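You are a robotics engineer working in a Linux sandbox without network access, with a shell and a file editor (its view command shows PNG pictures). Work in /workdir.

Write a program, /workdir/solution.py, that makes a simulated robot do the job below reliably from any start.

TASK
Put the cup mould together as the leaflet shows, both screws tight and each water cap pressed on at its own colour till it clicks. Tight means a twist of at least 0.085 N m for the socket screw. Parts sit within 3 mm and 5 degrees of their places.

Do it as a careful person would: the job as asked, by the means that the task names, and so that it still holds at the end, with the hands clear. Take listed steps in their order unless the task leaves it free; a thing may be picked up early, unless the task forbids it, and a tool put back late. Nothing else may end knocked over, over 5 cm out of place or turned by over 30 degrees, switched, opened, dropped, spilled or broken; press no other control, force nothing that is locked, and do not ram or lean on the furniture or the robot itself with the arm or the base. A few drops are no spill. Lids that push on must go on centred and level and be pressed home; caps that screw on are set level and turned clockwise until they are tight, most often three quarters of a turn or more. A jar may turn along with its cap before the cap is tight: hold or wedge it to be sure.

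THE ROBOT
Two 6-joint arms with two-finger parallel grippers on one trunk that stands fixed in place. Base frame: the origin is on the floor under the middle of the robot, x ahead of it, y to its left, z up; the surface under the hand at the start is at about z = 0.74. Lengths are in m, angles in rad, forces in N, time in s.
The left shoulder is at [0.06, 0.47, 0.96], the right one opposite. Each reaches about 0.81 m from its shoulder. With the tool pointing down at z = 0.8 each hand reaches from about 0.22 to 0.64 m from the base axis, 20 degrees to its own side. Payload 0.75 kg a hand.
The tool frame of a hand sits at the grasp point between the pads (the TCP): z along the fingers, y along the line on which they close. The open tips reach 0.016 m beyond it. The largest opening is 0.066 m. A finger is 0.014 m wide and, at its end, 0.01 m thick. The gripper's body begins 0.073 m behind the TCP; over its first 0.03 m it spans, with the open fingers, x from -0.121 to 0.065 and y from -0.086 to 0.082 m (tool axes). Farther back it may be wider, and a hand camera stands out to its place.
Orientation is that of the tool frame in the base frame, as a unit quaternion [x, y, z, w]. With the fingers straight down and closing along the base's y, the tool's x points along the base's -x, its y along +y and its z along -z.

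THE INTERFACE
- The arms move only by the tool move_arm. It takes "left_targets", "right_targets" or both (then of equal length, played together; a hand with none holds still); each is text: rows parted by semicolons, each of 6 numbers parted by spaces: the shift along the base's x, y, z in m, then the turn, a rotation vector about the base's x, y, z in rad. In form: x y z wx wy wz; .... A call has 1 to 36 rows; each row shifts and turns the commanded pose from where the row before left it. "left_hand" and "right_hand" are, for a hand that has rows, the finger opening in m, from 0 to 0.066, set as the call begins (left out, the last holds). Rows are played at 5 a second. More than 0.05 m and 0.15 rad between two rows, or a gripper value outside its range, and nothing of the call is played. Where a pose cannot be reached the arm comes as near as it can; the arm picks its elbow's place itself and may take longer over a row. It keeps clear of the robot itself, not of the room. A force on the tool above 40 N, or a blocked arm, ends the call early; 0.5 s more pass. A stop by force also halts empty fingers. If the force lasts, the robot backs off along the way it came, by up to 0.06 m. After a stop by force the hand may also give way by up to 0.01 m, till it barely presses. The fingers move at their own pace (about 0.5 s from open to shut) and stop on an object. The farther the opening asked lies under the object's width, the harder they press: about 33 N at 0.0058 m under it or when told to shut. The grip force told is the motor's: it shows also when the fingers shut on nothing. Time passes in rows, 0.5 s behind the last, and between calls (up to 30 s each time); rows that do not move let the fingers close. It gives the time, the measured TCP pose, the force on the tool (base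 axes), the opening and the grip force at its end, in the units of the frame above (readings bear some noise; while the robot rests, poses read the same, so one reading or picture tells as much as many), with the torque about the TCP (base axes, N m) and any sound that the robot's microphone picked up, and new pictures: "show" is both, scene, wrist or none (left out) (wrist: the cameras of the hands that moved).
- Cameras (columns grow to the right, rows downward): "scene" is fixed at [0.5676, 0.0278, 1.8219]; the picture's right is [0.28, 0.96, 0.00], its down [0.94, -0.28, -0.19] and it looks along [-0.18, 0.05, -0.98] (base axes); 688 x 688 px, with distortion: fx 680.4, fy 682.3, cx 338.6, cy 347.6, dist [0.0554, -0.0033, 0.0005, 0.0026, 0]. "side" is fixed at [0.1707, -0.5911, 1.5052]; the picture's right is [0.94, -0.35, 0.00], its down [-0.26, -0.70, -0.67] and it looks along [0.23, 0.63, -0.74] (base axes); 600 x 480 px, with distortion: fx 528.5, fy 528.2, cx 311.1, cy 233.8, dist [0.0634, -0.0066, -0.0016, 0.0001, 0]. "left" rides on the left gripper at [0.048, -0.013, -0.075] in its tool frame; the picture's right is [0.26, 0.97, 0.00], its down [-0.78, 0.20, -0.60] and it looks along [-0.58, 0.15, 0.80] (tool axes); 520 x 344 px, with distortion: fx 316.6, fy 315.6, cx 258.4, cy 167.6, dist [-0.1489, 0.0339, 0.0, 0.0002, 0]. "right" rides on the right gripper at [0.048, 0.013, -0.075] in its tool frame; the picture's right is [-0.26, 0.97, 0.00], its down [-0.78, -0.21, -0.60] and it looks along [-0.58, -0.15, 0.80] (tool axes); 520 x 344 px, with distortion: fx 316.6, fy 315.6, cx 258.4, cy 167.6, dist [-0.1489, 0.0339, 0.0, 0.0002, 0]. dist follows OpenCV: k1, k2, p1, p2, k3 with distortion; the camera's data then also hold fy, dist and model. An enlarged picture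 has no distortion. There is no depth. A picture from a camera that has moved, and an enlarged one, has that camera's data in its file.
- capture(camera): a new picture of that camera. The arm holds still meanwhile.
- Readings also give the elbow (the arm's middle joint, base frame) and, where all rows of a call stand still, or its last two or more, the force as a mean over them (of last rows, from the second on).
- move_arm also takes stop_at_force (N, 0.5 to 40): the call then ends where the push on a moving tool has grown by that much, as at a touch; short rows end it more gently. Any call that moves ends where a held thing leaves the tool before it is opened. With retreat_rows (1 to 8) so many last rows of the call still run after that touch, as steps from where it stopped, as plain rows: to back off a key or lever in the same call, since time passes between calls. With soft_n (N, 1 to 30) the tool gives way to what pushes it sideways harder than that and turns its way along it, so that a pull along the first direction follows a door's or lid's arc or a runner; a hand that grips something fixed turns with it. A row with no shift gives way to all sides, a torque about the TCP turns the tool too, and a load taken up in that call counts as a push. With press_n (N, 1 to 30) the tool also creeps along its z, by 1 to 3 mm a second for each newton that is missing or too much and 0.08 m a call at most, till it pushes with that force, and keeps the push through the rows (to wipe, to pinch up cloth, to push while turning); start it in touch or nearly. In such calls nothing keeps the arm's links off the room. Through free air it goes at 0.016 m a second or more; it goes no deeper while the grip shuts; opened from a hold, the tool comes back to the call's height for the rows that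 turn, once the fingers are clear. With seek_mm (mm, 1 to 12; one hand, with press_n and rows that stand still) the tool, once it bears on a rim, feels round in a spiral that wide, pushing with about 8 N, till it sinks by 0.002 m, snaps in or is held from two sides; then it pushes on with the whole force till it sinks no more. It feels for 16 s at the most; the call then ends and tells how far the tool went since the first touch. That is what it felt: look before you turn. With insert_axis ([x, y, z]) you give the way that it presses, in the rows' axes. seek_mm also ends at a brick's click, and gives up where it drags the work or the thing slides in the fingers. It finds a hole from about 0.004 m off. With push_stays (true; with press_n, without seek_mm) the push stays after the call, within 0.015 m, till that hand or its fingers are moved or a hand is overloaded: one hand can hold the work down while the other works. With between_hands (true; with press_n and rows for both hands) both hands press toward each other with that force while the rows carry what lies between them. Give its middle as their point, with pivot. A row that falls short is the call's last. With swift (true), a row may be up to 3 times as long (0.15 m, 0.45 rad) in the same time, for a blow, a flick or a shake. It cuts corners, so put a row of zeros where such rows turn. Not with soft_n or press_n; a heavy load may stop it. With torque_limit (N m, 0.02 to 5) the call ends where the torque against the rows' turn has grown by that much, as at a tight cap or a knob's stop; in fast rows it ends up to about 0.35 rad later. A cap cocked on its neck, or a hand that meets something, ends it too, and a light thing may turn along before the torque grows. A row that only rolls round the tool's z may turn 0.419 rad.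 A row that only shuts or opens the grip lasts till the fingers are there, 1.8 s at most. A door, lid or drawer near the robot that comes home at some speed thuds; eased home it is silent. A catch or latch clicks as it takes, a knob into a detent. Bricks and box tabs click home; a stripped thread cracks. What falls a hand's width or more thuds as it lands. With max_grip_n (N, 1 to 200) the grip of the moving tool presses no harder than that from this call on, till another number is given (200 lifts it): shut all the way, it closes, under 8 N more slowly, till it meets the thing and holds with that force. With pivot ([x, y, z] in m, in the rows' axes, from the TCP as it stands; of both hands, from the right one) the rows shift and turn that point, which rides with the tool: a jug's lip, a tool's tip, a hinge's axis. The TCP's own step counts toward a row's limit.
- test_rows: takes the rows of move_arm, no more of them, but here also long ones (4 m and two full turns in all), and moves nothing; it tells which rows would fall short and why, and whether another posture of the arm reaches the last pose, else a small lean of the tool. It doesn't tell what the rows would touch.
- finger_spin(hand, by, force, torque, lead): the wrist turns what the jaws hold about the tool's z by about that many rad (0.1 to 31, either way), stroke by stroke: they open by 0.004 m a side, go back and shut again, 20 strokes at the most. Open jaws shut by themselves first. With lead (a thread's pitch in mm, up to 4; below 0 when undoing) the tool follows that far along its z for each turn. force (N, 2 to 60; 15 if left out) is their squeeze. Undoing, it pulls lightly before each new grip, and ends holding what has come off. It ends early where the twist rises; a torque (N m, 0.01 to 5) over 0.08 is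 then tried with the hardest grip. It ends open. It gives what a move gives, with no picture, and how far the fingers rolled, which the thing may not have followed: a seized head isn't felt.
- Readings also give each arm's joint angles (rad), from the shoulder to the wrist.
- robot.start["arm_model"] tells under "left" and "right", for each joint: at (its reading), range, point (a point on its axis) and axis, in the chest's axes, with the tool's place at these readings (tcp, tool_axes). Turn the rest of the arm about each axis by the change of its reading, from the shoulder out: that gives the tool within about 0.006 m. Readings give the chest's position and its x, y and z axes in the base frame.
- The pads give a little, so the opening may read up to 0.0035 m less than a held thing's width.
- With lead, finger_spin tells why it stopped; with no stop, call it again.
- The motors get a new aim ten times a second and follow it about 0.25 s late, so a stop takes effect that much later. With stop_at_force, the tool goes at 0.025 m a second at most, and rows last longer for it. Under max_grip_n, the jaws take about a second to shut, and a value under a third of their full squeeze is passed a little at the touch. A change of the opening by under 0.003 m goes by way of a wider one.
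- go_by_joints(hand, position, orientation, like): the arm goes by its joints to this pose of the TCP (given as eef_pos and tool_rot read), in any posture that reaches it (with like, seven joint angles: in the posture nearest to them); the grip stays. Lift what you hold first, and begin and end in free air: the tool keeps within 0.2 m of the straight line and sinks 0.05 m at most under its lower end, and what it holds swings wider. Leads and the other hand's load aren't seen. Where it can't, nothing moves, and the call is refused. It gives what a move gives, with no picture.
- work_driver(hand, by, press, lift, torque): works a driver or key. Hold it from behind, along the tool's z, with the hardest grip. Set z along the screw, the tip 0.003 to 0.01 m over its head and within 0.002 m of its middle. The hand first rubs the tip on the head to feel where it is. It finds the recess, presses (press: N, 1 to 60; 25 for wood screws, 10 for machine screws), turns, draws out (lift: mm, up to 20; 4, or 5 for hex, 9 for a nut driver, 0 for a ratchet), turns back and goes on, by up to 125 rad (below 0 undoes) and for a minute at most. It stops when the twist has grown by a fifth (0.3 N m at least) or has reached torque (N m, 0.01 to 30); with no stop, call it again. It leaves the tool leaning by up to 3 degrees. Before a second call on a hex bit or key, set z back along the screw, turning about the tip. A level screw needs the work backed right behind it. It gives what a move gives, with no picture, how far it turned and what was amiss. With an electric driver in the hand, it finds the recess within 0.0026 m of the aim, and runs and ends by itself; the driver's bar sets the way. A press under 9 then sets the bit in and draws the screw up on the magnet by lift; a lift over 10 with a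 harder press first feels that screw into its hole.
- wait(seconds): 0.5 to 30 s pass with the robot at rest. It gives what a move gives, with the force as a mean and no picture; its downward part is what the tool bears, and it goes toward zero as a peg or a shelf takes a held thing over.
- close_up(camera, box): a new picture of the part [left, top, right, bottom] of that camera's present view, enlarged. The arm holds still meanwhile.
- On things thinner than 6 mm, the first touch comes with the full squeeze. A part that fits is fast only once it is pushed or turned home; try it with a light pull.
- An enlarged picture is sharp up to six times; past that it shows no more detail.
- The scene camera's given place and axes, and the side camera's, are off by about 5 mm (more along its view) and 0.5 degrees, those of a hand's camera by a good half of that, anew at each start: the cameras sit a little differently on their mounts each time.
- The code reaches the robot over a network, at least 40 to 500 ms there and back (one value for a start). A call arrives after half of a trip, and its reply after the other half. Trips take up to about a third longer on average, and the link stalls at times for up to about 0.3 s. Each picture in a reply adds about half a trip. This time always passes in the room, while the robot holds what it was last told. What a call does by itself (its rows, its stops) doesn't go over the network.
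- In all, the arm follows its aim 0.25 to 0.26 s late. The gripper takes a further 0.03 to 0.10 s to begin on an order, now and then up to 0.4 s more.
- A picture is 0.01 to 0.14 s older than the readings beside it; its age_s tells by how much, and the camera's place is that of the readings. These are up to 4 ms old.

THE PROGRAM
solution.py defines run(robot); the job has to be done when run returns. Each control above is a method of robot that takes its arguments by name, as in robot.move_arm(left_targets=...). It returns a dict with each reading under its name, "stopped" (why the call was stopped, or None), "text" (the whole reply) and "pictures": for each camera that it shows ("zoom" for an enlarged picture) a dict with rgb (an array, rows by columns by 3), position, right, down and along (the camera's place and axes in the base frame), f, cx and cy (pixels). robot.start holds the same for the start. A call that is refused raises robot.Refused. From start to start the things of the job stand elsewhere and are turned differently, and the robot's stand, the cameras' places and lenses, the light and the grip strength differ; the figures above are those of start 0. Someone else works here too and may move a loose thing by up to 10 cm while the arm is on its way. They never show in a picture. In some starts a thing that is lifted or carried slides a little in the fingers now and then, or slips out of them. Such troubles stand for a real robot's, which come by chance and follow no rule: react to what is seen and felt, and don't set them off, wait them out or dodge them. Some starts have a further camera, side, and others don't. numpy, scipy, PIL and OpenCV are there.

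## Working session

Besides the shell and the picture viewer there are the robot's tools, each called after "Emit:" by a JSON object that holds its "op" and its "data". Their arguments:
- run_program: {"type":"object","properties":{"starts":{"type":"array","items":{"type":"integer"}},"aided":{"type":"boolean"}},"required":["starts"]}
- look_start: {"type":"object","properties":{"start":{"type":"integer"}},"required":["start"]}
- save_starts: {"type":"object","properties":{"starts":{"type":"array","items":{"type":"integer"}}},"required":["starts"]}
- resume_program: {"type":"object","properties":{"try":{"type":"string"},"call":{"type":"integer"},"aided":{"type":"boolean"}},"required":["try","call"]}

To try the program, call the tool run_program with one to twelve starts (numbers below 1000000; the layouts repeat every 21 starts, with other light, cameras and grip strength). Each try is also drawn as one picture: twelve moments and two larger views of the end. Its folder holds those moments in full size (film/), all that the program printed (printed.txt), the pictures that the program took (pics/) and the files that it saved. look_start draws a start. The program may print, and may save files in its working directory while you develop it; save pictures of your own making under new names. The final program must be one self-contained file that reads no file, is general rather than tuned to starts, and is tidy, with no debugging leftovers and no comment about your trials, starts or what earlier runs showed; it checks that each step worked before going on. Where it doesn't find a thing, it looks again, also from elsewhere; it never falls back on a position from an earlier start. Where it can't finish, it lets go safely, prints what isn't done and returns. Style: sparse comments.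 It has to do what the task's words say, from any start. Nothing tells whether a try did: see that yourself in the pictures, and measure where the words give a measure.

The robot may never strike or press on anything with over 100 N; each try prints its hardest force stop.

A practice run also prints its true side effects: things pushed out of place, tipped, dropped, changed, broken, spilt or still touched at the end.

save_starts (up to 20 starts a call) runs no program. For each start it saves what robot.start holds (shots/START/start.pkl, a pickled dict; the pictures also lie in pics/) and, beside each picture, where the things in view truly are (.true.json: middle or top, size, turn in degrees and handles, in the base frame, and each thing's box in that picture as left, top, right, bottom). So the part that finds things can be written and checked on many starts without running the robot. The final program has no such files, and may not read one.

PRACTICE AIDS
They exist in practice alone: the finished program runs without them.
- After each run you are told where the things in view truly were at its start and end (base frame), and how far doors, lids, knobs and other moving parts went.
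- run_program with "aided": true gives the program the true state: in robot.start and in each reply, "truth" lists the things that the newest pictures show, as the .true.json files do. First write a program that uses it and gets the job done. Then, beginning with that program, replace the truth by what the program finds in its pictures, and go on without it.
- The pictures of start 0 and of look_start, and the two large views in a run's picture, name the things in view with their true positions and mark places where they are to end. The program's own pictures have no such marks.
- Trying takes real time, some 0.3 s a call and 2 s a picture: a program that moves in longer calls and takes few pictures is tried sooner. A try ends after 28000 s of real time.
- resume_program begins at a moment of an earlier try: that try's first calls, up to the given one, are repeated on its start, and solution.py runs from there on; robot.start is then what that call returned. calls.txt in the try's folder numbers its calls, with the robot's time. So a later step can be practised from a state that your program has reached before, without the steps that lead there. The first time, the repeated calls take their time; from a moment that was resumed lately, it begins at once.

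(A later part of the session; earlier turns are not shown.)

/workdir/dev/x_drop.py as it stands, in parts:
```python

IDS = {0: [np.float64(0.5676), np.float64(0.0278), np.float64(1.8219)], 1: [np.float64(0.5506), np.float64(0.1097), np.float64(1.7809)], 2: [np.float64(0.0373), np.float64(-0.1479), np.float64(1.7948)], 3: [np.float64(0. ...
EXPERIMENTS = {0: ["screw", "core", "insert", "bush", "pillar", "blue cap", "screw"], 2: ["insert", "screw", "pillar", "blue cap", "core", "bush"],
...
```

Emit:
{"op": "run_program", "data": {"starts": [0,2,3,10,14,1,4,5,7,8,11,15], "aided": true}}

```text
start 0: the program ran to its end; ended at 220 s after 55 calls; force stops 0; side effects: none; picture: runs/021_start0/film.png
truly, at the start (base frame, m): blue stripper plate middle [0.368, 0.351, 0.745], turned -122.0 degrees; thick cavity plate middle [0.489, 0.409, 0.754], turned 83.0 degrees; black runner plate middle [0.637, 0.32, 0.747], turned -10.0 degrees; guide pillar middle [0.597, 0.13, 0.779], turned -90.0 degrees; copper core middle [0.644, -0.021, 0.767], turned -69.0 degrees; brass stripper ring middle [0.417, -0.334, 0.745], turned -136.0 degrees; steel cavity insert middle [0.394, -0.19, 0.76], turned -135.0 degrees; guide pillar middle [0.597, 0.085, 0.779], turned -90.0 degrees; copper core middle [0.505, -0.291, 0.767], turned -154.0 degrees; brass stripper ring middle [0.35, -0.086, 0.745], turned -11.0 degrees; steel cavity insert middle [0.285, 0.012, 0.76], turned -11.0 degrees; sprue bush middle [0.436, 0.209, 0.753], turned 20.0 degrees; wide locating ring middle [0.363, 0.005, 0.746], turned 148.0 degrees; socket screw middle [0.578, 0.049, 0.752], turned -61.0 degrees; socket screw middle [0.55, 0.013, 0.752], turned -140.0 degrees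; blue water cap middle [0.295, 0.174, 0.753], turned 72.0 degrees
truly, at the end (base frame, m): blue stripper plate middle [0.368, 0.351, 0.745], turned -122.0 degrees; thick cavity plate middle [0.489, 0.409, 0.754], turned 83.0 degrees; black runner plate middle [0.637, 0.32, 0.747], turned -10.0 degrees; guide pillar middle [0.597, 0.13, 0.779], turned -90.0 degrees; copper core middle [0.644, -0.021, 0.767], turned -69.0 degrees; brass stripper ring middle [0.417, -0.334, 0.745], turned -136.0 degrees; steel cavity insert middle [0.394, -0.19, 0.76], turned -135.0 degrees; guide pillar middle [0.597, 0.085, 0.779], turned -90.0 degrees; copper core middle [0.505, -0.291, 0.767], turned -154.0 degrees; brass stripper ring middle [0.35, -0.086, 0.745], turned -11.0 degrees; steel cavity insert middle [0.285, 0.012, 0.76], turned -11.0 degrees; sprue bush middle [0.436, 0.209, 0.753], turned 20.0 degrees; wide locating ring middle [0.363, 0.005, 0.746], turned 148.0 degrees; socket screw middle [0.578, 0.049, 0.752], turned -61.0 degrees; socket screw middle [0.564, 0.013, 0.744], turned 62.0 degrees; blue water cap middle [0.295, 0.174, 0.753], turned 72.0 degrees
[51 p21 208s 793r] NOTE dropped screw [0.5575 0.019  0.74  ]
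~~~~~^^^^^^^^^^^^^^^^^^^^^^
  File "solution.py", line 991, in find_parts
    spots = [*self.strange_spots(views, others), *self.decks() * self.on_mould]
                                                  ~~~~~~~~~~~~~^~~~~~~~~~~~~~~
TypeError: can't multiply sequence by non-int of type 'numpy.bool'

[55 p22 219s 805r] NOTE end

start 2: the program ran to its end; ended at 211 s after 50 calls; force stops 0; side effects: none; picture: runs/021_start2/film.png
truly, at the start (base frame, m): blue stripper plate middle [0.28, 0.188, 0.745], turned -126.0 degrees; thick cavity plate middle [0.395, 0.244, 0.754], turned -90.0 degrees; black runner plate middle [0.523, 0.18, 0.747], turned 91.0 degrees; guide pillar middle [0.547, 0.03, 0.779], turned -90.0 degrees; copper core middle [0.568, -0.422, 0.767], turned -38.0 degrees; brass stripper ring middle [0.305, -0.435, 0.745], turned 146.0 degrees; steel cavity insert middle [0.299, -0.175, 0.76], turned 26.0 degrees; guide pillar middle [0.547, -0.015, 0.779], turned -90.0 degrees; copper core middle [0.486, -0.08, 0.767], turned -149.0 degrees; brass stripper ring middle [0.611, -0.106, 0.745], turned 89.0 degrees; steel cavity insert middle [0.291, -0.35, 0.76], turned 79.0 degrees; sprue bush middle [0.378, -0.296, 0.753], turned -166.0 degrees; wide locating ring middle [0.476, -0.477, 0.746], turned -97.0 degrees; socket screw middle [0.441, -0.24, 0.752], turned -78.0 degrees; socket screw middle [0.499, -0.283, 0.752], turned -34.0 degrees; blue water cap middle [0.276, 0.046, 0.753], turned 91.0 degrees
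truly, at the end (base frame, m): blue stripper plate middle [0.28, 0.188, 0.745], turned -126.0 degrees; thick cavity plate middle [0.395, 0.244, 0.754], turned -90.0 degrees; black runner plate middle [0.523, 0.18, 0.747], turned 91.0 degrees; guide pillar middle [0.547, 0.03, 0.779], turned -90.0 degrees; copper core middle [0.568, -0.422, 0.767], turned -38.0 degrees; brass stripper ring middle [0.305, -0.435, 0.745], turned 146.0 degrees; steel cavity insert middle [0.299, -0.175, 0.76], turned 26.0 degrees; guide pillar middle [0.547, -0.015, 0.779], turned -90.0 degrees; copper core middle [0.486, -0.08, 0.767], turned -149.0 degrees; brass stripper ring middle [0.611, -0.106, 0.745], turned 89.0 degrees; steel cavity insert middle [0.29, -0.3, 0.759], turned 0.0 degrees; sprue bush middle [0.378, -0.296, 0.753], turned -166.0 degrees; wide locating ring middle [0.476, -0.477, 0.746], turned -97.0 degrees; socket screw middle [0.441, -0.24, 0.752], turned -78.0 degrees; socket screw middle [0.499, -0.283, 0.752], turned -34.0 degrees; blue water cap middle [0.276, 0.046, 0.753], turned 91.0 degrees
[44 p20 186s 777r] NOTE dropped insert [ 0.2984 -0.3455  0.74  ]
~~~~~^^^^^^^^^^^^^^^^^^^^^^
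  File "solution.py", line 991, in find_parts
    spots = [*self.strange_spots(views, others), *self.decks() * self.on_mould]
                                                  ~~~~~~~~~~~~~^~~~~~~~~~~~~~~
TypeError: can't multiply sequence by non-int of type 'numpy.bool'

[50 p21 210s 796r] NOTE end

start 3: the program ran to its end; ended at 209 s after 53 calls; force stops 0; side effects: none; picture: runs/021_start3/film.png
truly, at the start (base frame, m): blue stripper plate middle [0.336, 0.367, 0.745], turned -65.0 degrees; thick cavity plate middle [0.575, 0.197, 0.754], turned 167.0 degrees; black runner plate middle [0.523, 0.352, 0.747], turned 48.0 degrees; guide pillar middle [0.597, 0.08, 0.779], turned -90.0 degrees; copper core middle [0.306, -0.347, 0.767], turned -80.0 degrees; brass stripper ring middle [0.505, -0.186, 0.745], turned -132.0 degrees; steel cavity insert middle [0.361, -0.214, 0.76], turned 115.0 degrees; guide pillar middle [0.597, 0.035, 0.779], turned -90.0 degrees; copper core middle [0.324, -0.276, 0.767], turned -4.0 degrees; brass stripper ring middle [0.642, -0.221, 0.745], turned 104.0 degrees; steel cavity insert middle [0.408, -0.356, 0.76], turned -63.0 degrees; sprue bush middle [0.417, -0.226, 0.753], turned 24.0 degrees; wide locating ring middle [0.35, -0.039, 0.746], turned -118.0 degrees; socket screw middle [0.553, -0.001, 0.752], turned -144.0 degrees; socket screw middle [0.549, -0.11, 0.752], turned -122.0 degrees; blue water cap middle [0.311, 0.147, 0.753], turned -133.0 degrees
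truly, at the end (base frame, m): blue stripper plate middle [0.336, 0.367, 0.745], turned -65.0 degrees; thick cavity plate middle [0.575, 0.197, 0.754], turned 167.0 degrees; black runner plate middle [0.523, 0.352, 0.747], turned 48.0 degrees; guide pillar middle [0.597, 0.08, 0.779], turned -90.0 degrees; copper core middle [0.306, -0.347, 0.767], turned -80.0 degrees; brass stripper ring middle [0.505, -0.186, 0.745], turned -132.0 degrees; steel cavity insert middle [0.361, -0.214, 0.76], turned 115.0 degrees; guide pillar middle [0.597, 0.035, 0.779], turned -90.0 degrees; copper core middle [0.324, -0.308, 0.755], turned 3.0 degrees; brass stripper ring middle [0.642, -0.221, 0.745], turned 104.0 degrees; steel cavity insert middle [0.408, -0.356, 0.76], turned -63.0 degrees; sprue bush middle [0.417, -0.226, 0.753], turned 24.0 degrees; wide locating ring middle [0.35, -0.039, 0.746], turned -118.0 degrees; socket screw middle [0.553, -0.001, 0.752], turned -144.0 degrees; socket screw middle [0.549, -0.11, 0.752], turned -122.0 degrees; blue water cap middle [0.311, 0.147, 0.753], turned -133.0 degrees
[47 p24 183s 825r] NOTE dropped core [ 0.3273 -0.2804  0.74  ]
~~~~~^^^^^^^^^^^^^^^^^^^^^^
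  File "solution.py", line 991, in find_parts
    spots = [*self.strange_spots(views, others), *self.decks() * self.on_mould]
                                                  ~~~~~~~~~~~~~^~~~~~~~~~~~~~~
TypeError: can't multiply sequence by non-int of type 'numpy.bool'

[53 p25 208s 846r] NOTE end

start 10: the program ran to its end; ended at 198 s after 61 calls; force stops 0; side effects: none; picture: runs/021_start10/film.png
truly, at the start (base frame, m): blue stripper plate middle [0.362, 0.208, 0.745], turned -67.0 degrees; thick cavity plate middle [0.49, 0.147, 0.754], turned -98.0 degrees; black runner plate middle [0.609, 0.163, 0.747], turned 103.0 degrees; guide pillar middle [0.597, -0.02, 0.779], turned -90.0 degrees; copper core middle [0.646, -0.386, 0.767], turned 70.0 degrees; brass stripper ring middle [0.656, -0.231, 0.745], turned 48.0 degrees; steel cavity insert middle [0.53, -0.337, 0.76], turned -35.0 degrees; guide pillar middle [0.597, -0.065, 0.779], turned -90.0 degrees; copper core middle [0.305, -0.527, 0.767], turned 166.0 degrees; brass stripper ring middle [0.313, -0.183, 0.745], turned 91.0 degrees; steel cavity insert middle [0.455, -0.345, 0.76], turned -56.0 degrees; sprue bush middle [0.492, -0.426, 0.753], turned 62.0 degrees; wide locating ring middle [0.297, -0.021, 0.746], turned -59.0 degrees; socket screw middle [0.554, -0.047, 0.752], turned -94.0 degrees; socket screw middle [0.545, -0.223, 0.752], turned 172.0 degrees; blue water cap middle [0.481, 0.03, 0.753], turned -98.0 degrees
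truly, at the end (base frame, m): blue stripper plate middle [0.362, 0.208, 0.745], turned -67.0 degrees; thick cavity plate middle [0.49, 0.147, 0.754], turned -98.0 degrees; black runner plate middle [0.609, 0.163, 0.747], turned 103.0 degrees; guide pillar middle [0.597, -0.02, 0.779], turned -90.0 degrees; copper core middle [0.646, -0.386, 0.767], turned 70.0 degrees; brass stripper ring middle [0.656, -0.231, 0.745], turned 48.0 degrees; steel cavity insert middle [0.53, -0.337, 0.76], turned -35.0 degrees; guide pillar middle [0.596, -0.065, 0.779], turned -101.0 degrees; copper core middle [0.305, -0.527, 0.767], turned 166.0 degrees; brass stripper ring middle [0.313, -0.183, 0.745], turned 91.0 degrees; steel cavity insert middle [0.455, -0.345, 0.76], turned -56.0 degrees; sprue bush middle [0.492, -0.426, 0.753], turned 62.0 degrees; wide locating ring middle [0.297, -0.021, 0.746], turned -59.0 degrees; socket screw middle [0.554, -0.047, 0.752], turned -94.0 degrees; socket screw middle [0.545, -0.223, 0.752], turned 172.0 degrees; blue water cap middle [0.481, 0.03, 0.753], turned -98.0 degrees
[57 p24 188s 812r] NOTE dropped pillar [ 0.5852 -0.0734  0.744 ]
~~~~~^^^^^^^^^^^^^^^^^^^^^^
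  File "solution.py", line 991, in find_parts
    spots = [*self.strange_spots(views, others), *self.decks() * self.on_mould]
                                                  ~~~~~~~~~~~~~^~~~~~~~~~~~~~~
TypeError: can't multiply sequence by non-int of type 'numpy.bool'

[61 p25 197s 822r] NOTE end

start 14: the program ran to its end; ended at 215 s after 54 calls; force stops 0; side effects: none; picture: runs/021_start14/film.png
truly, at the start (base frame, m): blue stripper plate middle [0.331, 0.271, 0.745], turned -115.0 degrees; thick cavity plate middle [0.47, 0.207, 0.754], turned 73.0 degrees; black runner plate middle [0.634, 0.289, 0.747], turned 171.0 degrees; guide pillar middle [0.597, 0.08, 0.779], turned -90.0 degrees; copper core middle [0.304, -0.146, 0.767], turned 79.0 degrees; brass stripper ring middle [0.355, -0.209, 0.745], turned -141.0 degrees; steel cavity insert middle [0.671, -0.196, 0.76], turned -39.0 degrees; guide pillar middle [0.597, 0.035, 0.779], turned -90.0 degrees; copper core middle [0.675, -0.068, 0.767], turned 55.0 degrees; brass stripper ring middle [0.536, -0.406, 0.745], turned 40.0 degrees; steel cavity insert middle [0.335, 0.003, 0.76], turned -65.0 degrees; sprue bush middle [0.321, -0.085, 0.753], turned 168.0 degrees; wide locating ring middle [0.448, -0.3, 0.746], turned 65.0 degrees; socket screw middle [0.581, -0.176, 0.752], turned 150.0 degrees; socket screw middle [0.656, -0.136, 0.752], turned 67.0 degrees; blue water cap middle [0.338, 0.083, 0.753], turned -110.0 degrees
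truly, at the end (base frame, m): blue stripper plate middle [0.331, 0.271, 0.745], turned -115.0 degrees; thick cavity plate middle [0.47, 0.207, 0.754], turned 73.0 degrees; black runner plate middle [0.634, 0.289, 0.747], turned 171.0 degrees; guide pillar middle [0.597, 0.08, 0.779], turned -90.0 degrees; copper core middle [0.304, -0.146, 0.767], turned 79.0 degrees; brass stripper ring middle [0.355, -0.209, 0.745], turned -141.0 degrees; steel cavity insert middle [0.671, -0.196, 0.76], turned -39.0 degrees; guide pillar middle [0.597, 0.035, 0.779], turned -90.0 degrees; copper core middle [0.675, -0.068, 0.767], turned 55.0 degrees; brass stripper ring middle [0.536, -0.406, 0.745], turned 40.0 degrees; steel cavity insert middle [0.336, 0.003, 0.76], turned -65.0 degrees; sprue bush middle [0.328, -0.031, 0.753], turned 128.0 degrees; wide locating ring middle [0.448, -0.3, 0.746], turned 65.0 degrees; socket screw middle [0.581, -0.176, 0.752], turned 150.0 degrees; socket screw middle [0.656, -0.136, 0.752], turned 67.0 degrees; blue water cap middle [0.338, 0.083, 0.753], turned -110.0 degrees
[50 p23 202s 827r] NOTE dropped bush [ 0.317  -0.0871  0.74  ]
~~~~~^^^^^^^^^^^^^^^^^^^^^^
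  File "solution.py", line 991, in find_parts
    spots = [*self.strange_spots(views, others), *self.decks() * self.on_mould]
                                                  ~~~~~~~~~~~~~^~~~~~~~~~~~~~~
TypeError: can't multiply sequence by non-int of type 'numpy.bool'

[54 p24 214s 837r] NOTE end

start 1: the program did not end by itself; ended at 25 s after 16 calls; force stops 0; side effects: none; picture: runs/021_start1/film.png
truly, at the start (base frame, m): blue stripper plate middle [0.345, 0.286, 0.745], turned 112.0 degrees; thick cavity plate middle [0.455, 0.277, 0.754], turned -87.0 degrees; black runner plate middle [0.641, 0.253, 0.747], turned -175.0 degrees; guide pillar middle [0.597, 0.08, 0.779], turned -90.0 degrees; copper core middle [0.505, -0.32, 0.767], turned 17.0 degrees; brass stripper ring middle [0.368, -0.195, 0.745], turned -41.0 degrees; steel cavity insert middle [0.355, -0.099, 0.76], turned 5.0 degrees; guide pillar middle [0.597, 0.035, 0.779], turned -90.0 degrees; copper core middle [0.532, -0.013, 0.767], turned 39.0 degrees; brass stripper ring middle [0.395, -0.274, 0.745], turned -132.0 degrees; steel cavity insert middle [0.248, -0.125, 0.76], turned 113.0 degrees; sprue bush middle [0.375, 0.006, 0.753], turned -82.0 degrees; wide locating ring middle [0.546, 0.085, 0.746], turned -7.0 degrees; socket screw middle [0.66, -0.078, 0.752], turned -9.0 degrees; socket screw middle [0.541, -0.243, 0.752], turned -16.0 degrees; blue water cap middle [0.383, 0.115, 0.753], turned 118.0 degrees
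truly, at the end (base frame, m): blue stripper plate middle [0.345, 0.286, 0.745], turned 112.0 degrees; thick cavity plate middle [0.455, 0.277, 0.754], turned -87.0 degrees; black runner plate middle [0.641, 0.253, 0.747], turned -175.0 degrees; guide pillar middle [0.597, 0.08, 0.779], turned -90.0 degrees; copper core middle [0.505, -0.32, 0.767], turned 17.0 degrees; brass stripper ring middle [0.368, -0.195, 0.745], turned -41.0 degrees; steel cavity insert middle [0.355, -0.099, 0.76], turned 5.0 degrees; guide pillar middle [0.597, 0.035, 0.779], turned -90.0 degrees; copper core middle [0.532, -0.013, 0.767], turned 39.0 degrees; brass stripper ring middle [0.395, -0.274, 0.745], turned -132.0 degrees; steel cavity insert middle [0.248, -0.125, 0.76], turned 113.0 degrees; sprue bush middle [0.375, 0.006, 0.753], turned -82.0 degrees; wide locating ring middle [0.546, 0.085, 0.746], turned -7.0 degrees; socket screw middle [0.66, -0.078, 0.752], turned -9.0 degrees; socket screw middle [0.541, -0.243, 0.752], turned -16.0 degrees; blue water cap middle [0.383, 0.115, 0.753], turned 118.0 degrees

start 4: the program ran to its end; ended at 3087 s after 1187 calls; force stops 0; side effects: none; picture: runs/021_start4/film.png
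truly, at the start (base frame, m): blue stripper plate middle [0.361, 0.324, 0.745], turned 66.0 degrees; thick cavity plate middle [0.47, 0.31, 0.754], turned -90.0 degrees; black runner plate middle [0.611, 0.34, 0.747], turned 108.0 degrees; guide pillar middle [0.597, 0.08, 0.779], turned -90.0 degrees; copper core middle [0.644, 0.059, 0.767], turned -124.0 degrees; brass stripper ring middle [0.518, -0.327, 0.745], turned 101.0 degrees; steel cavity insert middle [0.419, -0.313, 0.76], turned 179.0 degrees; guide pillar middle [0.597, 0.035, 0.779], turned -90.0 degrees; copper core middle [0.303, -0.362, 0.767], turned 113.0 degrees; brass stripper ring middle [0.528, -0.207, 0.745], turned 132.0 degrees; steel cavity insert middle [0.38, 0.048, 0.76], turned 51.0 degrees; sprue bush middle [0.408, -0.072, 0.765], turned -23.0 degrees; wide locating ring middle [0.35, -0.148, 0.746], turned 166.0 degrees; socket screw middle [0.544, -0.056, 0.752], turned 20.0 degrees; socket screw middle [0.556, -0.143, 0.752], turned 40.0 degrees; blue water cap middle [0.309, 0.154, 0.753], turned 85.0 degrees
truly, at the end (base frame, m): blue stripper plate middle [0.46, -0.021, 0.777], turned 90.0 degrees; thick cavity plate middle [0.46, -0.019, 0.796], turned -91.0 degrees; black runner plate middle [0.461, -0.021, 0.817], turned 89.0 degrees; guide pillar middle [0.461, 0.052, 0.787], turned -124.0 degrees; copper core middle [0.46, 0.01, 0.779], turned -169.0 degrees; brass stripper ring middle [0.46, -0.05, 0.777], turned 131.0 degrees; steel cavity insert middle [0.46, -0.05, 0.802], turned -166.0 degrees; guide pillar middle [0.459, -0.092, 0.787], turned -124.0 degrees; copper core middle [0.46, -0.05, 0.779], turned 77.0 degrees; brass stripper ring middle [0.46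, 0.01, 0.777], turned 155.0 degrees; steel cavity insert middle [0.461, 0.009, 0.802], turned 45.0 degrees; sprue bush middle [0.46, -0.02, 0.823], turned -56.0 degrees; wide locating ring middle [0.46, -0.02, 0.83], turned 179.0 degrees; socket screw middle [0.443, 0.038, 0.818], turned -36.0 degrees; socket screw middle [0.476, -0.077, 0.818], turned -33.0 degrees; blue water cap middle [0.424, 0.092, 0.766], turned 84.0 degrees
[527 p138 1322s 1999r] NOTE pecks screw runner 4
[572 p151 1455s 2153r] NOTE pecks screw runner 1
[692 p169 1763s 2553r] NOTE seated 1558.0
[796 p182 2040s 2785r] NOTE seated 1497.0
[848 p198 2189s 2913r] NOTE pecks key screw 2
[858 p200 2232s 2947r] NOTE twisted [27.7 17.4 17.4] 0.81
[886 p209 2324s 3039r] NOTE pecks key screw 1
[896 p211 2366s 3073r] NOTE twisted [24.8 18.5 18.5] 0.74
[1034 p252 2706s 3355r] NOTE pecks key holder 9
[1187 p290 3087s 3642r] NOTE end

start 5: the program ran to its end; ended at 3335 s after 1270 calls; force stops 0; side effects: none; picture: runs/021_start5/film.png
truly, at the start (base frame, m): blue stripper plate middle [0.386, 0.541, 0.745], turned 99.0 degrees; thick cavity plate middle [0.504, 0.525, 0.754], turned 109.0 degrees; black runner plate middle [0.703, 0.518, 0.747], turned 79.0 degrees; guide pillar middle [0.647, 0.28, 0.779], turned -90.0 degrees; copper core middle [0.413, 0.205, 0.767], turned 102.0 degrees; brass stripper ring middle [0.409, 0.287, 0.745], turned -75.0 degrees; steel cavity insert middle [0.568, -0.244, 0.76], turned 109.0 degrees; guide pillar middle [0.647, 0.235, 0.779], turned -90.0 degrees; copper core middle [0.439, 0.071, 0.767], turned 117.0 degrees; brass stripper ring middle [0.478, -0.026, 0.745], turned -127.0 degrees; steel cavity insert middle [0.496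, -0.101, 0.76], turned -112.0 degrees; sprue bush middle [0.464, 0.009, 0.753], turned 104.0 degrees; wide locating ring middle [0.352, 0.38, 0.746], turned 42.0 degrees; socket screw middle [0.612, 0.01, 0.752], turned -158.0 degrees; socket screw middle [0.552, -0.026, 0.752], turned 90.0 degrees; blue water cap middle [0.466, 0.394, 0.753], turned 55.0 degrees
truly, at the end (base frame, m): blue stripper plate middle [0.51, 0.18, 0.777], turned -90.0 degrees; thick cavity plate middle [0.509, 0.18, 0.796], turned 90.0 degrees; black runner plate middle [0.509, 0.181, 0.817], turned 89.0 degrees; guide pillar middle [0.509, 0.108, 0.787], turned -124.0 degrees; copper core middle [0.51, 0.15, 0.779], turned 111.0 degrees; brass stripper ring middle [0.51, 0.21, 0.777], turned -75.0 degrees; steel cavity insert middle [0.51, 0.21, 0.802], turned -165.0 degrees; guide pillar middle [0.51, 0.252, 0.787], turned -101.0 degrees; copper core middle [0.51, 0.21, 0.779], turned 125.0 degrees; brass stripper ring middle [0.51, 0.15, 0.777], turned -97.0 degrees; steel cavity insert middle [0.509, 0.15, 0.802], turned -64.0 degrees; sprue bush middle [0.509, 0.181, 0.823], turned 120.0 degrees; wide locating ring middle [0.509, 0.182, 0.83], turned 26.0 degrees; socket screw middle [0.492, 0.237, 0.818], turned -177.0 degrees; socket screw middle [0.526, 0.123, 0.818], turned 87.0 degrees; blue water cap middle [0.474, 0.292, 0.766], turned 11.0 degrees
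[608 p167 1541s 2139r] NOTE pecks screw runner 3
[693 p177 1798s 2378r] TROUBLE the left arm was stopped: stopped in row 10 (left hand): the held thing left the tool; the commanded p
[719 p182 1849s 2416r] NOTE seated 1498.0
[833 p197 2134s 2650r] NOTE seated 1500.0
[963 p233 2487s 2976r] NOTE pecks key screw 6
[972 p235 2526s 3011r] NOTE twisted [ 3.4 17.7 17.7] 0.71
[1017 p248 2652s 3130r] NOTE pecks key screw 2
[1026 p250 2693s 3167r] NOTE twisted [26.5 26.5 26.5] 0.82
[1124 p279 2956s 3385r] NOTE pecks key holder 5
[1270 p319 3334s 3687r] NOTE end

start 7: the simulator could not run this start; take another

start 8: the simulator could not run this start; take another

start 11: the program did not end by itself; ended at 29 s after 17 calls; force stops 0; side effects: none; picture: runs/021_start11/film.png
truly, at the start (base frame, m): blue stripper plate middle [0.35, 0.359, 0.745], turned 159.0 degrees; thick cavity plate middle [0.601, 0.268, 0.754], turned 13.0 degrees; black runner plate middle [0.586, 0.426, 0.747], turned -132.0 degrees; guide pillar middle [0.597, 0.18, 0.779], turned -90.0 degrees; copper core middle [0.546, 0.073, 0.767], turned 59.0 degrees; brass stripper ring middle [0.476, -0.248, 0.745], turned 65.0 degrees; steel cavity insert middle [0.363, -0.186, 0.76], turned 58.0 degrees; guide pillar middle [0.597, 0.135, 0.779], turned -90.0 degrees; copper core middle [0.482, -0.186, 0.767], turned -11.0 degrees; brass stripper ring middle [0.441, -0.324, 0.745], turned 104.0 degrees; steel cavity insert middle [0.325, 0.062, 0.76], turned -17.0 degrees; sprue bush middle [0.39, 0.219, 0.753], turned -120.0 degrees; wide locating ring middle [0.476, -0.118, 0.746], turned -55.0 degrees; socket screw middle [0.63, -0.108, 0.752],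 turned -74.0 degrees; socket screw middle [0.55, -0.008, 0.752], turned -48.0 degrees; blue water cap middle [0.327, 0.263, 0.753], turned -84.0 degrees
truly, at the end (base frame, m): blue stripper plate middle [0.35, 0.359, 0.745], turned 159.0 degrees; thick cavity plate middle [0.601, 0.268, 0.754], turned 13.0 degrees; black runner plate middle [0.586, 0.426, 0.747], turned -132.0 degrees; guide pillar middle [0.597, 0.18, 0.779], turned -90.0 degrees; copper core middle [0.546, 0.073, 0.767], turned 59.0 degrees; brass stripper ring middle [0.476, -0.248, 0.745], turned 65.0 degrees; steel cavity insert middle [0.363, -0.186, 0.76], turned 58.0 degrees; guide pillar middle [0.597, 0.135, 0.779], turned -90.0 degrees; copper core middle [0.482, -0.186, 0.767], turned -11.0 degrees; brass stripper ring middle [0.441, -0.324, 0.745], turned 104.0 degrees; steel cavity insert middle [0.325, 0.062, 0.76], turned -17.0 degrees; sprue bush middle [0.39, 0.219, 0.753], turned -120.0 degrees; wide locating ring middle [0.476, -0.118, 0.746], turned -55.0 degrees; socket screw middle [0.63, -0.108, 0.752], turned -74.0 degrees; socket screw middle [0.55, -0.008, 0.752], turned -48.0 degrees; blue water cap middle [0.327, 0.263, 0.753], turned -84.0 degrees

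start 15: the program ran to its end; ended at 447 s after 154 calls; force stops 0; side effects: none; picture: runs/021_start15/film.png
truly, at the start (base frame, m): blue stripper plate middle [0.32, 0.274, 0.745], turned 70.0 degrees; thick cavity plate middle [0.441, 0.26, 0.754], turned -84.0 degrees; black runner plate middle [0.671, 0.319, 0.747], turned -110.0 degrees; guide pillar middle [0.597, 0.08, 0.779], turned -90.0 degrees; copper core middle [0.439, -0.281, 0.767], turned -91.0 degrees; brass stripper ring middle [0.391, -0.196, 0.745], turned -110.0 degrees; steel cavity insert middle [0.301, -0.283, 0.76], turned -81.0 degrees; guide pillar middle [0.597, 0.035, 0.779], turned -90.0 degrees; copper core middle [0.48, -0.338, 0.767], turned -138.0 degrees; brass stripper ring middle [0.294, -0.143, 0.745], turned 23.0 degrees; steel cavity insert middle [0.521, -0.209, 0.76], turned 58.0 degrees; sprue bush middle [0.63, -0.15, 0.753], turned 38.0 degrees; wide locating ring middle [0.341, -0.061, 0.746], turned -177.0 degrees; socket screw middle [0.576, -0.096, 0.752], turned 151.0 degrees; socket screw middle [0.537, -0.104, 0.752], turned 115.0 degrees; blue water cap middle [0.411, 0.126, 0.753], turned -98.0 degrees
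truly, at the end (base frame, m): blue stripper plate middle [0.32, 0.274, 0.745], turned 70.0 degrees; thick cavity plate middle [0.441, 0.26, 0.754], turned -84.0 degrees; black runner plate middle [0.671, 0.319, 0.747], turned -110.0 degrees; guide pillar middle [0.597, 0.08, 0.779], turned -90.0 degrees; copper core middle [0.46, -0.05, 0.779], turned -76.0 degrees; brass stripper ring middle [0.391, -0.196, 0.745], turned -110.0 degrees; steel cavity insert middle [0.301, -0.283, 0.76], turned -81.0 degrees; guide pillar middle [0.597, 0.035, 0.779], turned -90.0 degrees; copper core middle [0.46, 0.01, 0.779], turned -123.0 degrees; brass stripper ring middle [0.292, -0.144, 0.745], turned 23.0 degrees; steel cavity insert middle [0.521, -0.209, 0.76], turned 58.0 degrees; sprue bush middle [0.63, -0.15, 0.753], turned 38.0 degrees; wide locating ring middle [0.341, -0.061, 0.746], turned -177.0 degrees; socket screw middle [0.576, -0.096, 0.752], turned 151.0 degrees; socket screw middle [0.537, -0.104, 0.752], turned 115.0 degrees; blue water cap middle [0.411, 0.126, 0.753], turned -98.0 degrees
[91 p31 288s 907r] NOTE slow fit core 4
[150 p43 436s 1027r] TROUBLE the left arm was stopped: stopped in row 12 (left hand): the held thing left the tool; the commanded p
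~~~~~^^^^^^^^^^^^^^^^^^^^^^
  File "solution.py", line 991, in find_parts
    spots = [*self.strange_spots(views, others), *self.decks() * self.on_mould]
                                                  ~~~~~~~~~~~~~^~~~~~~~~~~~~~~
TypeError: can't multiply sequence by non-int of type 'numpy.bool'

[154 p44 446s 1035r] NOTE end
```

```bash
cd /workdir; free -m; nproc; cat /sys/fs/cgroup/memory.max 2>/dev/null; cat runs/021_start1/printed.txt | tail -5; cat runs/021_start1/log.txt | tail -5;  cat runs/021_start11/printed.txt | tail -5; for s in 0 4 5 15; do dev/L 021_start$s | grep -n "missing\|holder" | head -3; done; cat runs/021_start4/printed.txt | head
```

```text
               total        used        free      shared  buff/cache   available
Mem:            3987         390        3594          13         225        3596
Swap:              0           0           0
2
[16 p13 17s 44r] key 0.8 [239.9 135. ] 90.0
[16 p13 17s 45r] holder 0.75 [240.1 135.1] -89.0
[16 p13 17s 66r]    found stripper 0.85 [0.3331 0.2781 0.74  ] [-0.  0.  1.]
[16 p13 17s 66r]    found cavity 0.83 [0.4426 0.27   0.74  ] [-0.  0.  1.]
[16 p13 17s 66r]    found runner 0.71 [0.629  0.2455 0.74  ] [-0.  0.  1.]
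3:[11 p8 17s 31r] holder 0.8 [240.1 135. ] 91.0
23:[11 p8 17s 480r] missing []
3:[10 p8 15s 402r] holder 0.67 [239.9 134.9] -90.0
23:[10 p8 15s 632r] missing []
997:[1034 p252 2706s 3355r] NOTE pecks key holder 9
3:[11 p8 16s 416r] holder 0.7 [239.9 134.9] -90.0
23:[11 p8 16s 647r] missing []
58:[21 p13 55s 692r] missing ['bush']
3:[12 p8 18s 410r] holder 0.71 [240. 134.9] -90.0
23:[12 p8 18s 646r] missing []
[527 p138 1322s 1999r] NOTE pecks screw runner 4
[572 p151 1455s 2153r] NOTE pecks screw runner 1
[692 p169 1763s 2553r] NOTE seated 1558.0
[796 p182 2040s 2785r] NOTE seated 1497.0
[848 p198 2189s 2913r] NOTE pecks key screw 2
[858 p200 2232s 2947r] NOTE twisted [27.7 17.4 17.4] 0.81
[886 p209 2324s 3039r] NOTE pecks key screw 1
[896 p211 2366s 3073r] NOTE twisted [24.8 18.5 18.5] 0.74
[1034 p252 2706s 3355r] NOTE pecks key holder 9
[1187 p290 3087s 3642r] NOTE end
```

View /workdir/runs/021_start5/film.png

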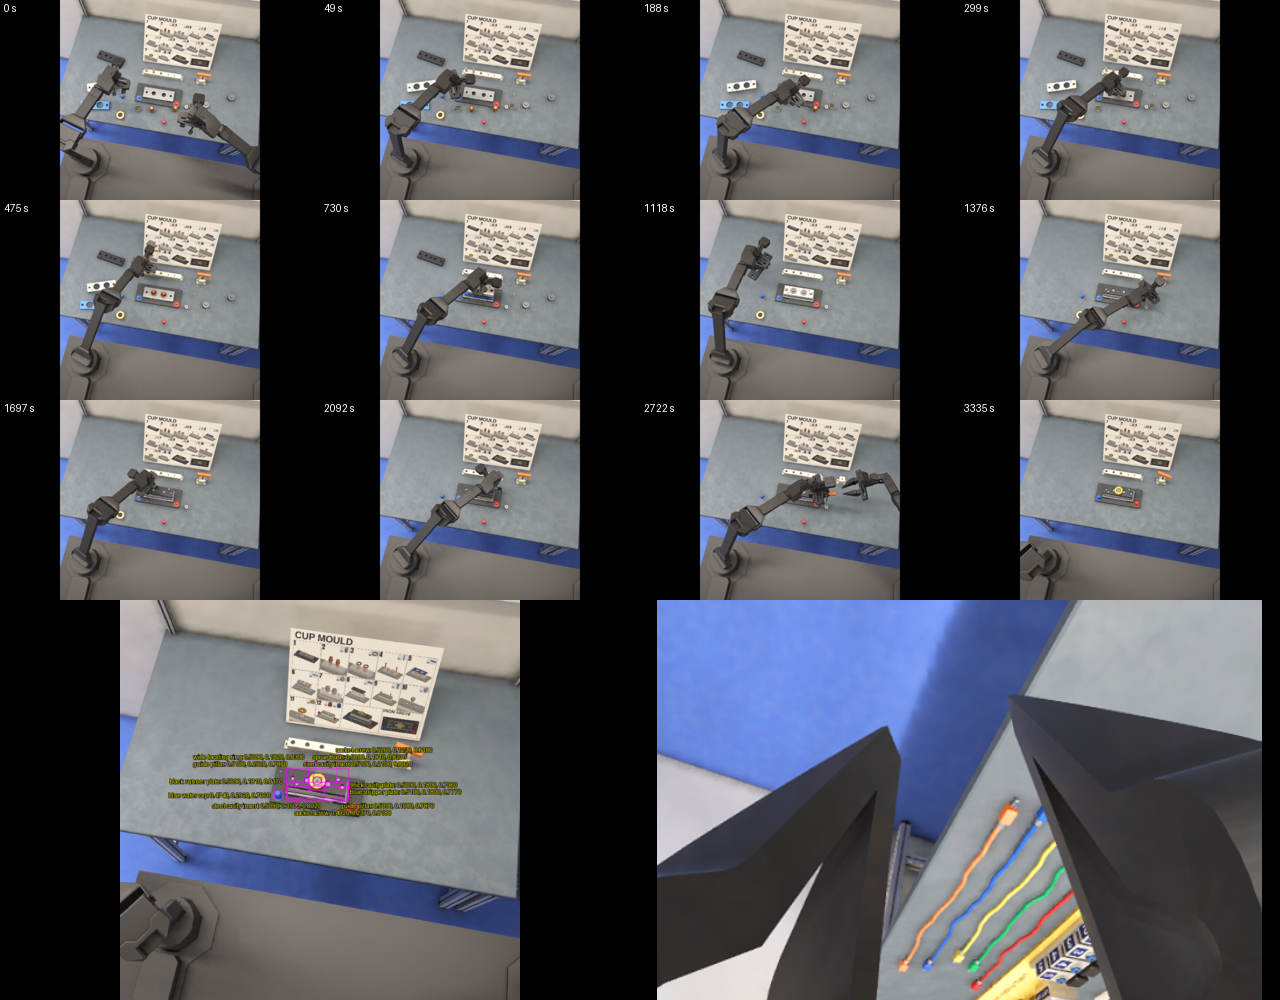

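```bash
cd /workdir; dev/L 021_start4 | grep -v "locate\|   top\|barred\|in hand\|still there\|found\|   down\|seen \|at grasp\|lifted\|   load\|  target\|ready\|shut\|TRUTH" | sed 's/np.float64//g' | cut -c1-190 | awk 'NR>8' | grep -v "turned [0-9]*\.0 0\.0" | sed -n '95,330p' | grep -v "  hover \| touch\| rubbed\| pressed\| dipped" | head -170
```

```text
[296 p80 763s 1340r] top 0.83 [-0.84 0.4 ]
[296 p80 763s 1340r] hover [ 0.52 -0.08 45.11 -0.19 0.11 -0.13]
[304 p81 778s 1355r] top 1.0 [-0.88 0.44]
[304 p81 778s 1355r] now at [-0.35 2.24 41.31 0.63 -0.08 -0.27]
[306 p82 783s 1361r] top 0.87 [-0.98 0.44]
[306 p82 783s 1361r] now at [-1.44 0.62 41.39 0.55 0.42 -0.32]
[308 p83 788s 1367r] top 0.95 [-1. 0.49]
[308 p83 788s 1367r] now at [-1.66 0.47 40.82 0.82 0.67 -0.19]
[310 p84 792s 1370r] top 0.95 [-1.03 0.54]
[310 p84 792s 1370r] hover [-1.43 -0.94 43.52 -0.17 0.35 0.35]
[319 p85 809s 1388r] top 1.0 [-0.69 0.54]
[319 p85 809s 1388r] now at [-2.95 -0.13 31.36 -0.09 0.75 -0.53]
[319 p85 809s 1388r] NOTE slow fit cavity 3
[320 p85 812s 1391r] down [-1.99 -1.79 21.39 -0.2 0.48 -0.16] [0.1, 0.7, -1.4]
[321 p85 815s 1393r] down [-1.52 -2.45 11.39 -0.36 0.34 -0.11] [-2.2, 1.2, -0.8]
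[322 p85 817s 1395r] down [-1.51 -0.79 1.61 -0.08 0.03 0.02] [1.8, -1.7, -1.8]
[323 p85 819s 1397r] down [-1.48 -1.04 0.89 -0.27 0.17 -0.04] [-3.0, 2.3, -1.5]
[325 p86 820s 1402r] top 0.0 [-0.69 0.54]
[325 p86 820s 1402r] sits [-1.59 -1.12 0.38 -0.33 0. -0.07]
[329 p87 828s 1410r] top 0.0 [-0.69 0.54]
[329 p87 828s 1410r] placed cavity True 0.97 [-1.2 1.6 0.4 -0.7 -2.7 -1.8]
[330 p87 833s 1416r] insert left 15.0 [((0.0), (-0.91), 0.032, 0.055, 0.08, 0.0), ((8.9), (0.65), 0.032, 0.055, 0.05, 0.0)] [0.373 0.0653 0.74 ] [0.4536 0.0274 0.782 ] True
[344 p89 864s 1436r] gripped 0.0167 20.9 [-0.3 1.1 0.9 -3.9 -3. -3.7]
[348 p91 872s 1444r] top 0.98 [-0.41 0.76]
[350 p92 876s 1449r] top 0.97 [-0.55 1.04]
[350 p92 876s 1449r] hover [ 0.44 -0.49 34.77 0.32 -0.14 -0.24]
[359 p93 895s 1474r] wide 0.66 0.68 [ 0.1 -0.1 -0.1 -15.5 -11.6 -0.1]
[359 p93 895s 1474r] top 0.95 [-0.65 1.18]
[359 p93 895s 1474r] now at [-0.79 -0.53 22.29 0.09 -0.57 0.23]
[360 p93 898s 1479r] down [-0.22 -1.41 10.77 -0.24 -0.09 0.05] [-6.6, 8.1, -1.3]
[361 p93 900s 1483r] down [-0.64 -0.59 1.31 -0.23 0.01 -0.24] [-3.7, 4.4, 3.5]
[362 p93 902s 1486r] down [ 1.17 -0.9 0.85 -0.04 0.03 0.27] [-6.7, 6.9, 1.9]
[364 p94 904s 1493r] wide 0.53 0.53 [ 0.1 -0.2 -0.2 -11.8 -8.1 -0. ]
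[364 p94 904s 1493r] top 0.97 [-0.65 1.19]
[364 p94 904s 1493r] sits [ 1.2 -0.22 0.4 -0.04 -0.73 0.27]
[368 p95 911s 1504r] top 1.0 [-0.74 1.26]
[368 p95 911s 1504r] placed insert True 0.83 [-0.5 0.4 2.3 1.8 -2.5 0. ]
[369 p95 915s 1507r] insert right 8.0 [((0.0), (0.53), 0.032, 0.055, 0.025, 0.0), ((8.8), (2.49), 0.032, 0.055, 0.05, 0.0)] [ 0.4135 -0.2959 0.74 ] [ 0.4538 -0.0326 0.782 ] True
[379 p97 947s 1530r] gripped 0.0174 21.1 [ 0.1 1.3 0.3 5.1 10. 2. ]
[383 p99 957s 1541r] top 0.97 [-0.89 1.23]
[385 p100 960s 1547r] top 0.99 [-0.98 1.23]
[385 p100 960s 1547r] hover [ 0.49 -0.8 33.5 -0.09 -0.05 -0.35]
[389 p101 968s 1561r] wide 0.71 0.71 [ 0.1 0.1 -0.1 36.6 -27.9 -0.6]
[389 p101 968s 1561r] top 0.93 [-1.05 1.13]
[389 p101 968s 1561r] now at [-0.62 0.22 20.25 0.29 -1.46 0.12]
[390 p101 972s 1567r] down [-0.65 -0.39 8.56 0.2 -0.01 -0.13] [-6.4, -9.0, -1.5]
[391 p101 974s 1570r] down [ 0.02 -0.56 -0.56 0.16 -0.24 -0.17] [-1.7, -2.5, 3.5]
[393 p102 976s 1574r] wide 0.52 0.53 [ -0.6 -0.7 1.3 -29.6 22.1 0.3]
[393 p102 976s 1575r] top 0.98 [-1.1 1.11]
[393 p102 976s 1575r] sits [ 0.79 0.03 0.61 -0.01 -0.8 -0.02]
[397 p103 983s 1581r] top 0.97 [-1.11 1.04]
[397 p103 983s 1581r] placed insert True 0.74 [-0.4 -0.4 2.4 -4.2 4.5 0. ]
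[398 p103 988s 1584r] runner left 22.0 [((1.3), (0.0), 0.066, 0.055, 0.025, 0.0), ((1.4), (0.0), 0.066, 0.055, 0.025, 0.0)] [0.6032 0.3574 0.74 ] [ 0.4537 -0.0026 0.81 ] True
[407 p105 1015s 1602r] gripped 0.0523 20.5 [ 0.4 -1.4 -0.3 -3.8 -5.3 3.7]
[411 p107 1027s 1616r] top 1.0 [-1.15 0.91]
[413 p108 1030s 1620r] top 0.0 [-1.15 0.91]
[413 p108 1030s 1620r] hover [-1.6 -1.14 14.09 -0.66 0.59 0.18]
[420 p109 1045s 1640r] top 0.88 [-1.44 1.36]
[420 p109 1045s 1640r] now at [ 1.01 1.95 12.07 -0.6 -0.1 0.48]
[422 p110 1050s 1653r] wide 0.41 0.97 [ -0. -0.3 -0.2 -82. -1.7 3.8]
[422 p110 1050s 1654r] top 0.0 [-1.44 1.36]
[422 p110 1050s 1654r] now at [-0.45 0.28 6.71 -1.21 -4.29 0.91]
[424 p111 1055s 1664r] top 0.61 [-1.24 1.4 ]
[424 p111 1055s 1664r] hover [ 1.84 2.52 17.54 0.3 -0.97 0.19]
[430 p112 1067s 1687r] top 0.0 [-1.24 1.4 ]
[430 p112 1067s 1687r] now at [-1.5 -1.2 0.48 -0.85 -0.05 -0.03]
[432 p113 1070s 1694r] top 0.0 [-1.24 1.4 ]
[432 p113 1070s 1694r] sits [-1.49 -1.18 0.51 -0.83 -0.03 -0.03]
[436 p114 1077s 1704r] top 0.0 [-1.24 1.4 ]
[436 p114 1077s 1705r] placed runner True 0.94 [ 0.2 -0. 0. -0.5 -0.3 -1.3]
[437 p114 1081s 1710r] screw right 22.0 [((0.5), (1.31), 0.024, 0.055, 0.025, 0.0), ((1.5), (2.49), 0.024, 0.055, 0.025, 0.0)] [ 0.5381 -0.0385 0.74 ] [0.4365 0.0543 0.81 ] True
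[455 p116 1129s 1739r] gripped 0.009 21.2 [-0.3 0.6 -3. 8. 0.1 12.2]
[457 p117 1134s 1743r] wide 0.49 0.79 [ 0.5 1.4 0.1 3.2 -1.8 -0. ]
[459 p118 1139s 1748r] wide 0.7 0.72 [-0.7 -0.8 0.9 5.5 -5.8 -0. ]
[459 p118 1139s 1749r] top 0.96 [0.06 0.02]
[460 p118 1142s 1753r] posts 68 [array([0. , 0.28, 0.11]), array([-0.27, -0.06, 0.11])]
[463 p120 1152s 1766r] target 0.93 [ 0.42 -0.15 0.38]
[467 p122 1167s 1782r] target 0.9 [-0.11 -0.23 -0.37]
[467 p122 1167s 1788r] load 0.6 0.59 [ 0.01 -0.14 0.37 -31.12 -1.39 0.05]
[467 p122 1167s 1788r] load 0.6 0.42 [-0.03 0.07 -0.6 17.04 1.24 0.04]
[467 p122 1167s 1788r] hovering [-0.56 -0.73 9.63 -1.49 1.99 -0.07]
[478 p124 1191s 1809r] target 0.95 [-0.44 0.37 -0.84]
[482 p126 1206s 1824r] target 0.71 [ 0.52 -0.09 0.23]
[482 p126 1206s 1830r] load 0.58 0.53 [ 0.47 0.28 1.25 25.18 -4.77 0.04]
[482 p126 1206s 1830r] load 0.58 0.59 [-0.27 0.05 -1.53 -0.84 2.77 0.06]
[482 p126 1206s 1830r] pecked [-0.03 0.81 -0.47 0.45 -0.32 -0.72]
[492 p128 1228s 1846r] target 0.88 [-1.15 0.15 -0.37]
[496 p130 1244s 1866r] target 0.87 [-0.13 -0.61 -0.63]
[496 p130 1244s 1871r] load 0.56 0.55 [-0.47 -0.73 1.77 55.74 51.3 0.81]
[496 p130 1244s 1871r] load 0.56 0.65 [ 0.02 1.06 0.65 -17.34 -5.44 0.26]
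[496 p130 1244s 1871r] pecked [-0.9 0.8 -0.1 0.25 -1.02 -0.37]
[508 p132 1268s 1898r] target 0.9 [-0.19 0.19 -0.35]
[512 p134 1283s 1929r] target 0.62 [ 0.49 -0.06 0.14]
[512 p134 1283s 1935r] load 0.62 0.53 [ 0.03 0.1 0.12 15.19 10.59 0.1 ]
[512 p134 1283s 1936r] load 0.62 0.62 [-0.12 0. -0.18 1.92 7.87 -0. ]
[512 p134 1283s 1936r] pecked [ 1.23 -1.15 -0.1 0.04 -0.33 -0.36]
[523 p136 1307s 1963r] target 0.7 [-1.17 0.18 -0.45]
[527 p138 1322s 1993r] target 0.84 [-0.13 -0.42 -0.53]
[527 p138 1322s 1999r] load 0.6 0.72 [-0.53 -0.11 0.27 -8.38 61.28 0.56]
[527 p138 1322s 1999r] load 0.6 0.74 [-0.07 0.03 -1.05 -4.4 -4.24 0.28]
[527 p138 1322s 1999r] pecked [-1.89 0.09 -3.68 -0.17 -0.02 0.14]
[527 p138 1322s 1999r] NOTE pecks screw runner 4
[528 p138 1332s 2013r] down [ 0.16 -0.52 2.15 -0.02 -0.25 0.11] [0.4, 0.0, 2.1]
[529 p138 1333s 2016r] down [-1.68 -0.02 -0.51 -0.24 0.27 0.29] [-5.8, -7.7, 0.9]
[535 p139 1352s 2044r] top 0.99 [ 0.02 -0.07]
[535 p139 1352s 2045r] placed screw False 0.74 [-0.2 0.4 -0.5 -3.5 -0.8 -0. ]
[536 p139 1357s 2047r] screw right 8.0 [((0.1), (1.05), 0.024, 0.055, 0.036, 0.0), ((1.5), (2.36), 0.024, 0.055, 0.025, 0.0)] [ 0.5501 -0.1256 0.74 ] [ 0.4709 -0.0596 0.81 ] True
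[545 p141 1377s 2057r] gripped 0.009 21.1 [ 1.5 0.8 2.4 5.4 -8.6 -1.8]
[547 p142 1382s 2061r] wide 0.37 0.77 [ 0.4 0.8 2.7 15.9 -7.8 0.1]
[549 p143 1387s 2065r] wide 0.71 0.72 [ 0.2 0.1 -0.3 -5.4 6.2 -0. ]
[549 p143 1387s 2066r] top 0.99 [-0.13 -0.14]
[550 p143 1391s 2069r] posts 69 [array([-0.05, 0.21, 0.13]), array([-0.28, -0.04, 0.11])]
[553 p145 1400s 2078r] target 0.97 [ 0.04 -0.18 0.31]
[557 p147 1414s 2087r] target 0.91 [ 0. -0.94 -0.32]
[557 p147 1414s 2097r] load 0.54 0.72 [-0.34 0.73 -1.46 -9.89 5.89 0.12]
[557 p147 1414s 2097r] load 0.54 0.55 [ 0.27 -0.87 1.26 -9.18 -4. 0.05]
[557 p147 1414s 2097r] hovering [ 1.42 1.2 13.94 1.03 -0.49 0.16]
[568 p149 1442s 2120r] target 0.82 [-0.01 0.05 -0.02]
[572 p151 1455s 2149r] target 0.7 [-0.67 -0.36 0.33]
[572 p151 1455s 2153r] load 0.44 0.61 [-0.05 -0.08 -0.13 -5.39 -6.63 0.05]
[572 p151 1455s 2153r] load 0.44 0.58 [ 0.29 0.07 -0.38 0.05 -3.2 0. ]
[572 p151 1455s 2153r] pecked [ -1.76 -0.02 -10.17 -0.41 0.77 0.22]
[572 p151 1455s 2153r] NOTE pecks screw runner 1
[573 p151 1462s 2165r] down [-1.77 0.35 -1.46 -0.05 0.35 0.18] [6.2, 8.0, -1.2]
[578 p152 1476s 2185r] top 0.62 [-0.96 -0.23]
[578 p152 1476s 2185r] placed screw False 0.67 [-0.1 0.4 -1.9 -3.2 -1. -0. ]
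[579 p152 1480s 2187r] run in right 0.0 [142.5 -37.5] [0.0041 0. 0.034 ]
[581 p153 1487s 2191r] top 0.63 [-1.9 -0.32]
[591 p154 1514s 2219r] top 0.78 [-1.9 -0.53]
[599 p155 1539s 2245r] top 0.58 [-1.9 -0.53]
[608 p156 1564s 2274r] top 0.75 [-1.64 -0.64]
[618 p157 1591s 2305r] top 0.78 [-1.5 -0.73]
[626 p158 1615s 2331r] top 0.77 [-1.33 -0.81]
[634 p159 1639s 2372r] top 0.77 [-1.1 -0.94]
[644 p160 1666s 2415r] top 0.49 [-1.1 -0.94]
[654 p161 1694s 2457r] top 0.78 [-0.71 -0.95]
[664 p162 1713s 2484r] top 0.83 [-0.36 -0.95]
[665 p163 1713s 2485r] heading 26.8 0.79
[671 p164 1726s 2498r] top 0.48 [-0.36 -0.95]
[672 p165 1726s 2499r] heading 57.9 0.74
[682 p166 1746s 2534r] top 0.9 [-0.17 -0.79]
[683 p167 1746s 2535r] heading 46.6 0.76
[691 p168 1763s 2551r] top 0.77 [-0.06 -0.82]
[692 p169 1763s 2553r] heading 45.1 0.81
[692 p169 1763s 2553r] NOTE seated 1558.0
[693 p169 1769s 2555r] run in left 8.0 [ 45. -135.] [0.0023 0. 0.0351]
[698 p170 1790s 2565r] top 0.93 [-0.11 -0.86]
[708 p171 1817s 2589r] top 0.89 [-0.16 -0.89]
[718 p172 1844s 2609r] top 0.91 [-0.22 -0.9 ]
[728 p173 1870s 2632r] top 0.96 [-0.28 -0.86]
[738 p174 1898s 2653r] top 0.92 [-0.37 -0.83]
[748 p175 1926s 2676r] top 0.93 [-0.42 -0.8 ]
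[755 p176 1947s 2693r] top 0.91 [-0.48 -0.79]
[765 p177 1975s 2716r] top 0.89 [-0.49 -0.77]
[774 p178 2001s 2741r] top 0.52 [-0.49 -0.77]
[784 p179 2020s 2759r] top 0.75 [-0.38 -0.97]
[785 p180 2020s 2761r] heading 45.9 0.76
[795 p181 2040s 2784r] top 0.92 [-0.42 -0.98]
[796 p182 2040s 2785r] heading 43.3 0.78
[796 p182 2040s 2785r] NOTE seated 1497.0
[797 p182 2046s 2788r] key right 29.999999999999996 Stance(cost=(0.7152637494642852), turn=array([[-1., -0., 0., 0.],
 [ 0., -1., 0., 0.],
 [ 0., 0., 1., 0.],
 [ 0., 0., 0., 1.]]), opening=0.03, back=0.055, way=((0.05099999974384717), 0.0)) None
[810 p184 2082s 2805r] gripped 0.0152 20.8 [-0.4 -0. 0.5 -3.9 4. 2.9]
[812 p185 2086s 2808r] stroke [105. 45. 12. -5.]
[814 p186 2092s 2812r] top 0.81 [-0.16 -0.98]
[815 p186 2095s 2815r] posts 59 [array([0.05, 0.22, 0.11]), array([-0.28, 0.04, 0.11])]
[819 p188 2106s 2823r] target 0.72 [-0.97 0.48 -0.48]
[823 p190 2120s 2832r] target 0.61 [-0.18 0.73 -0.76]
```

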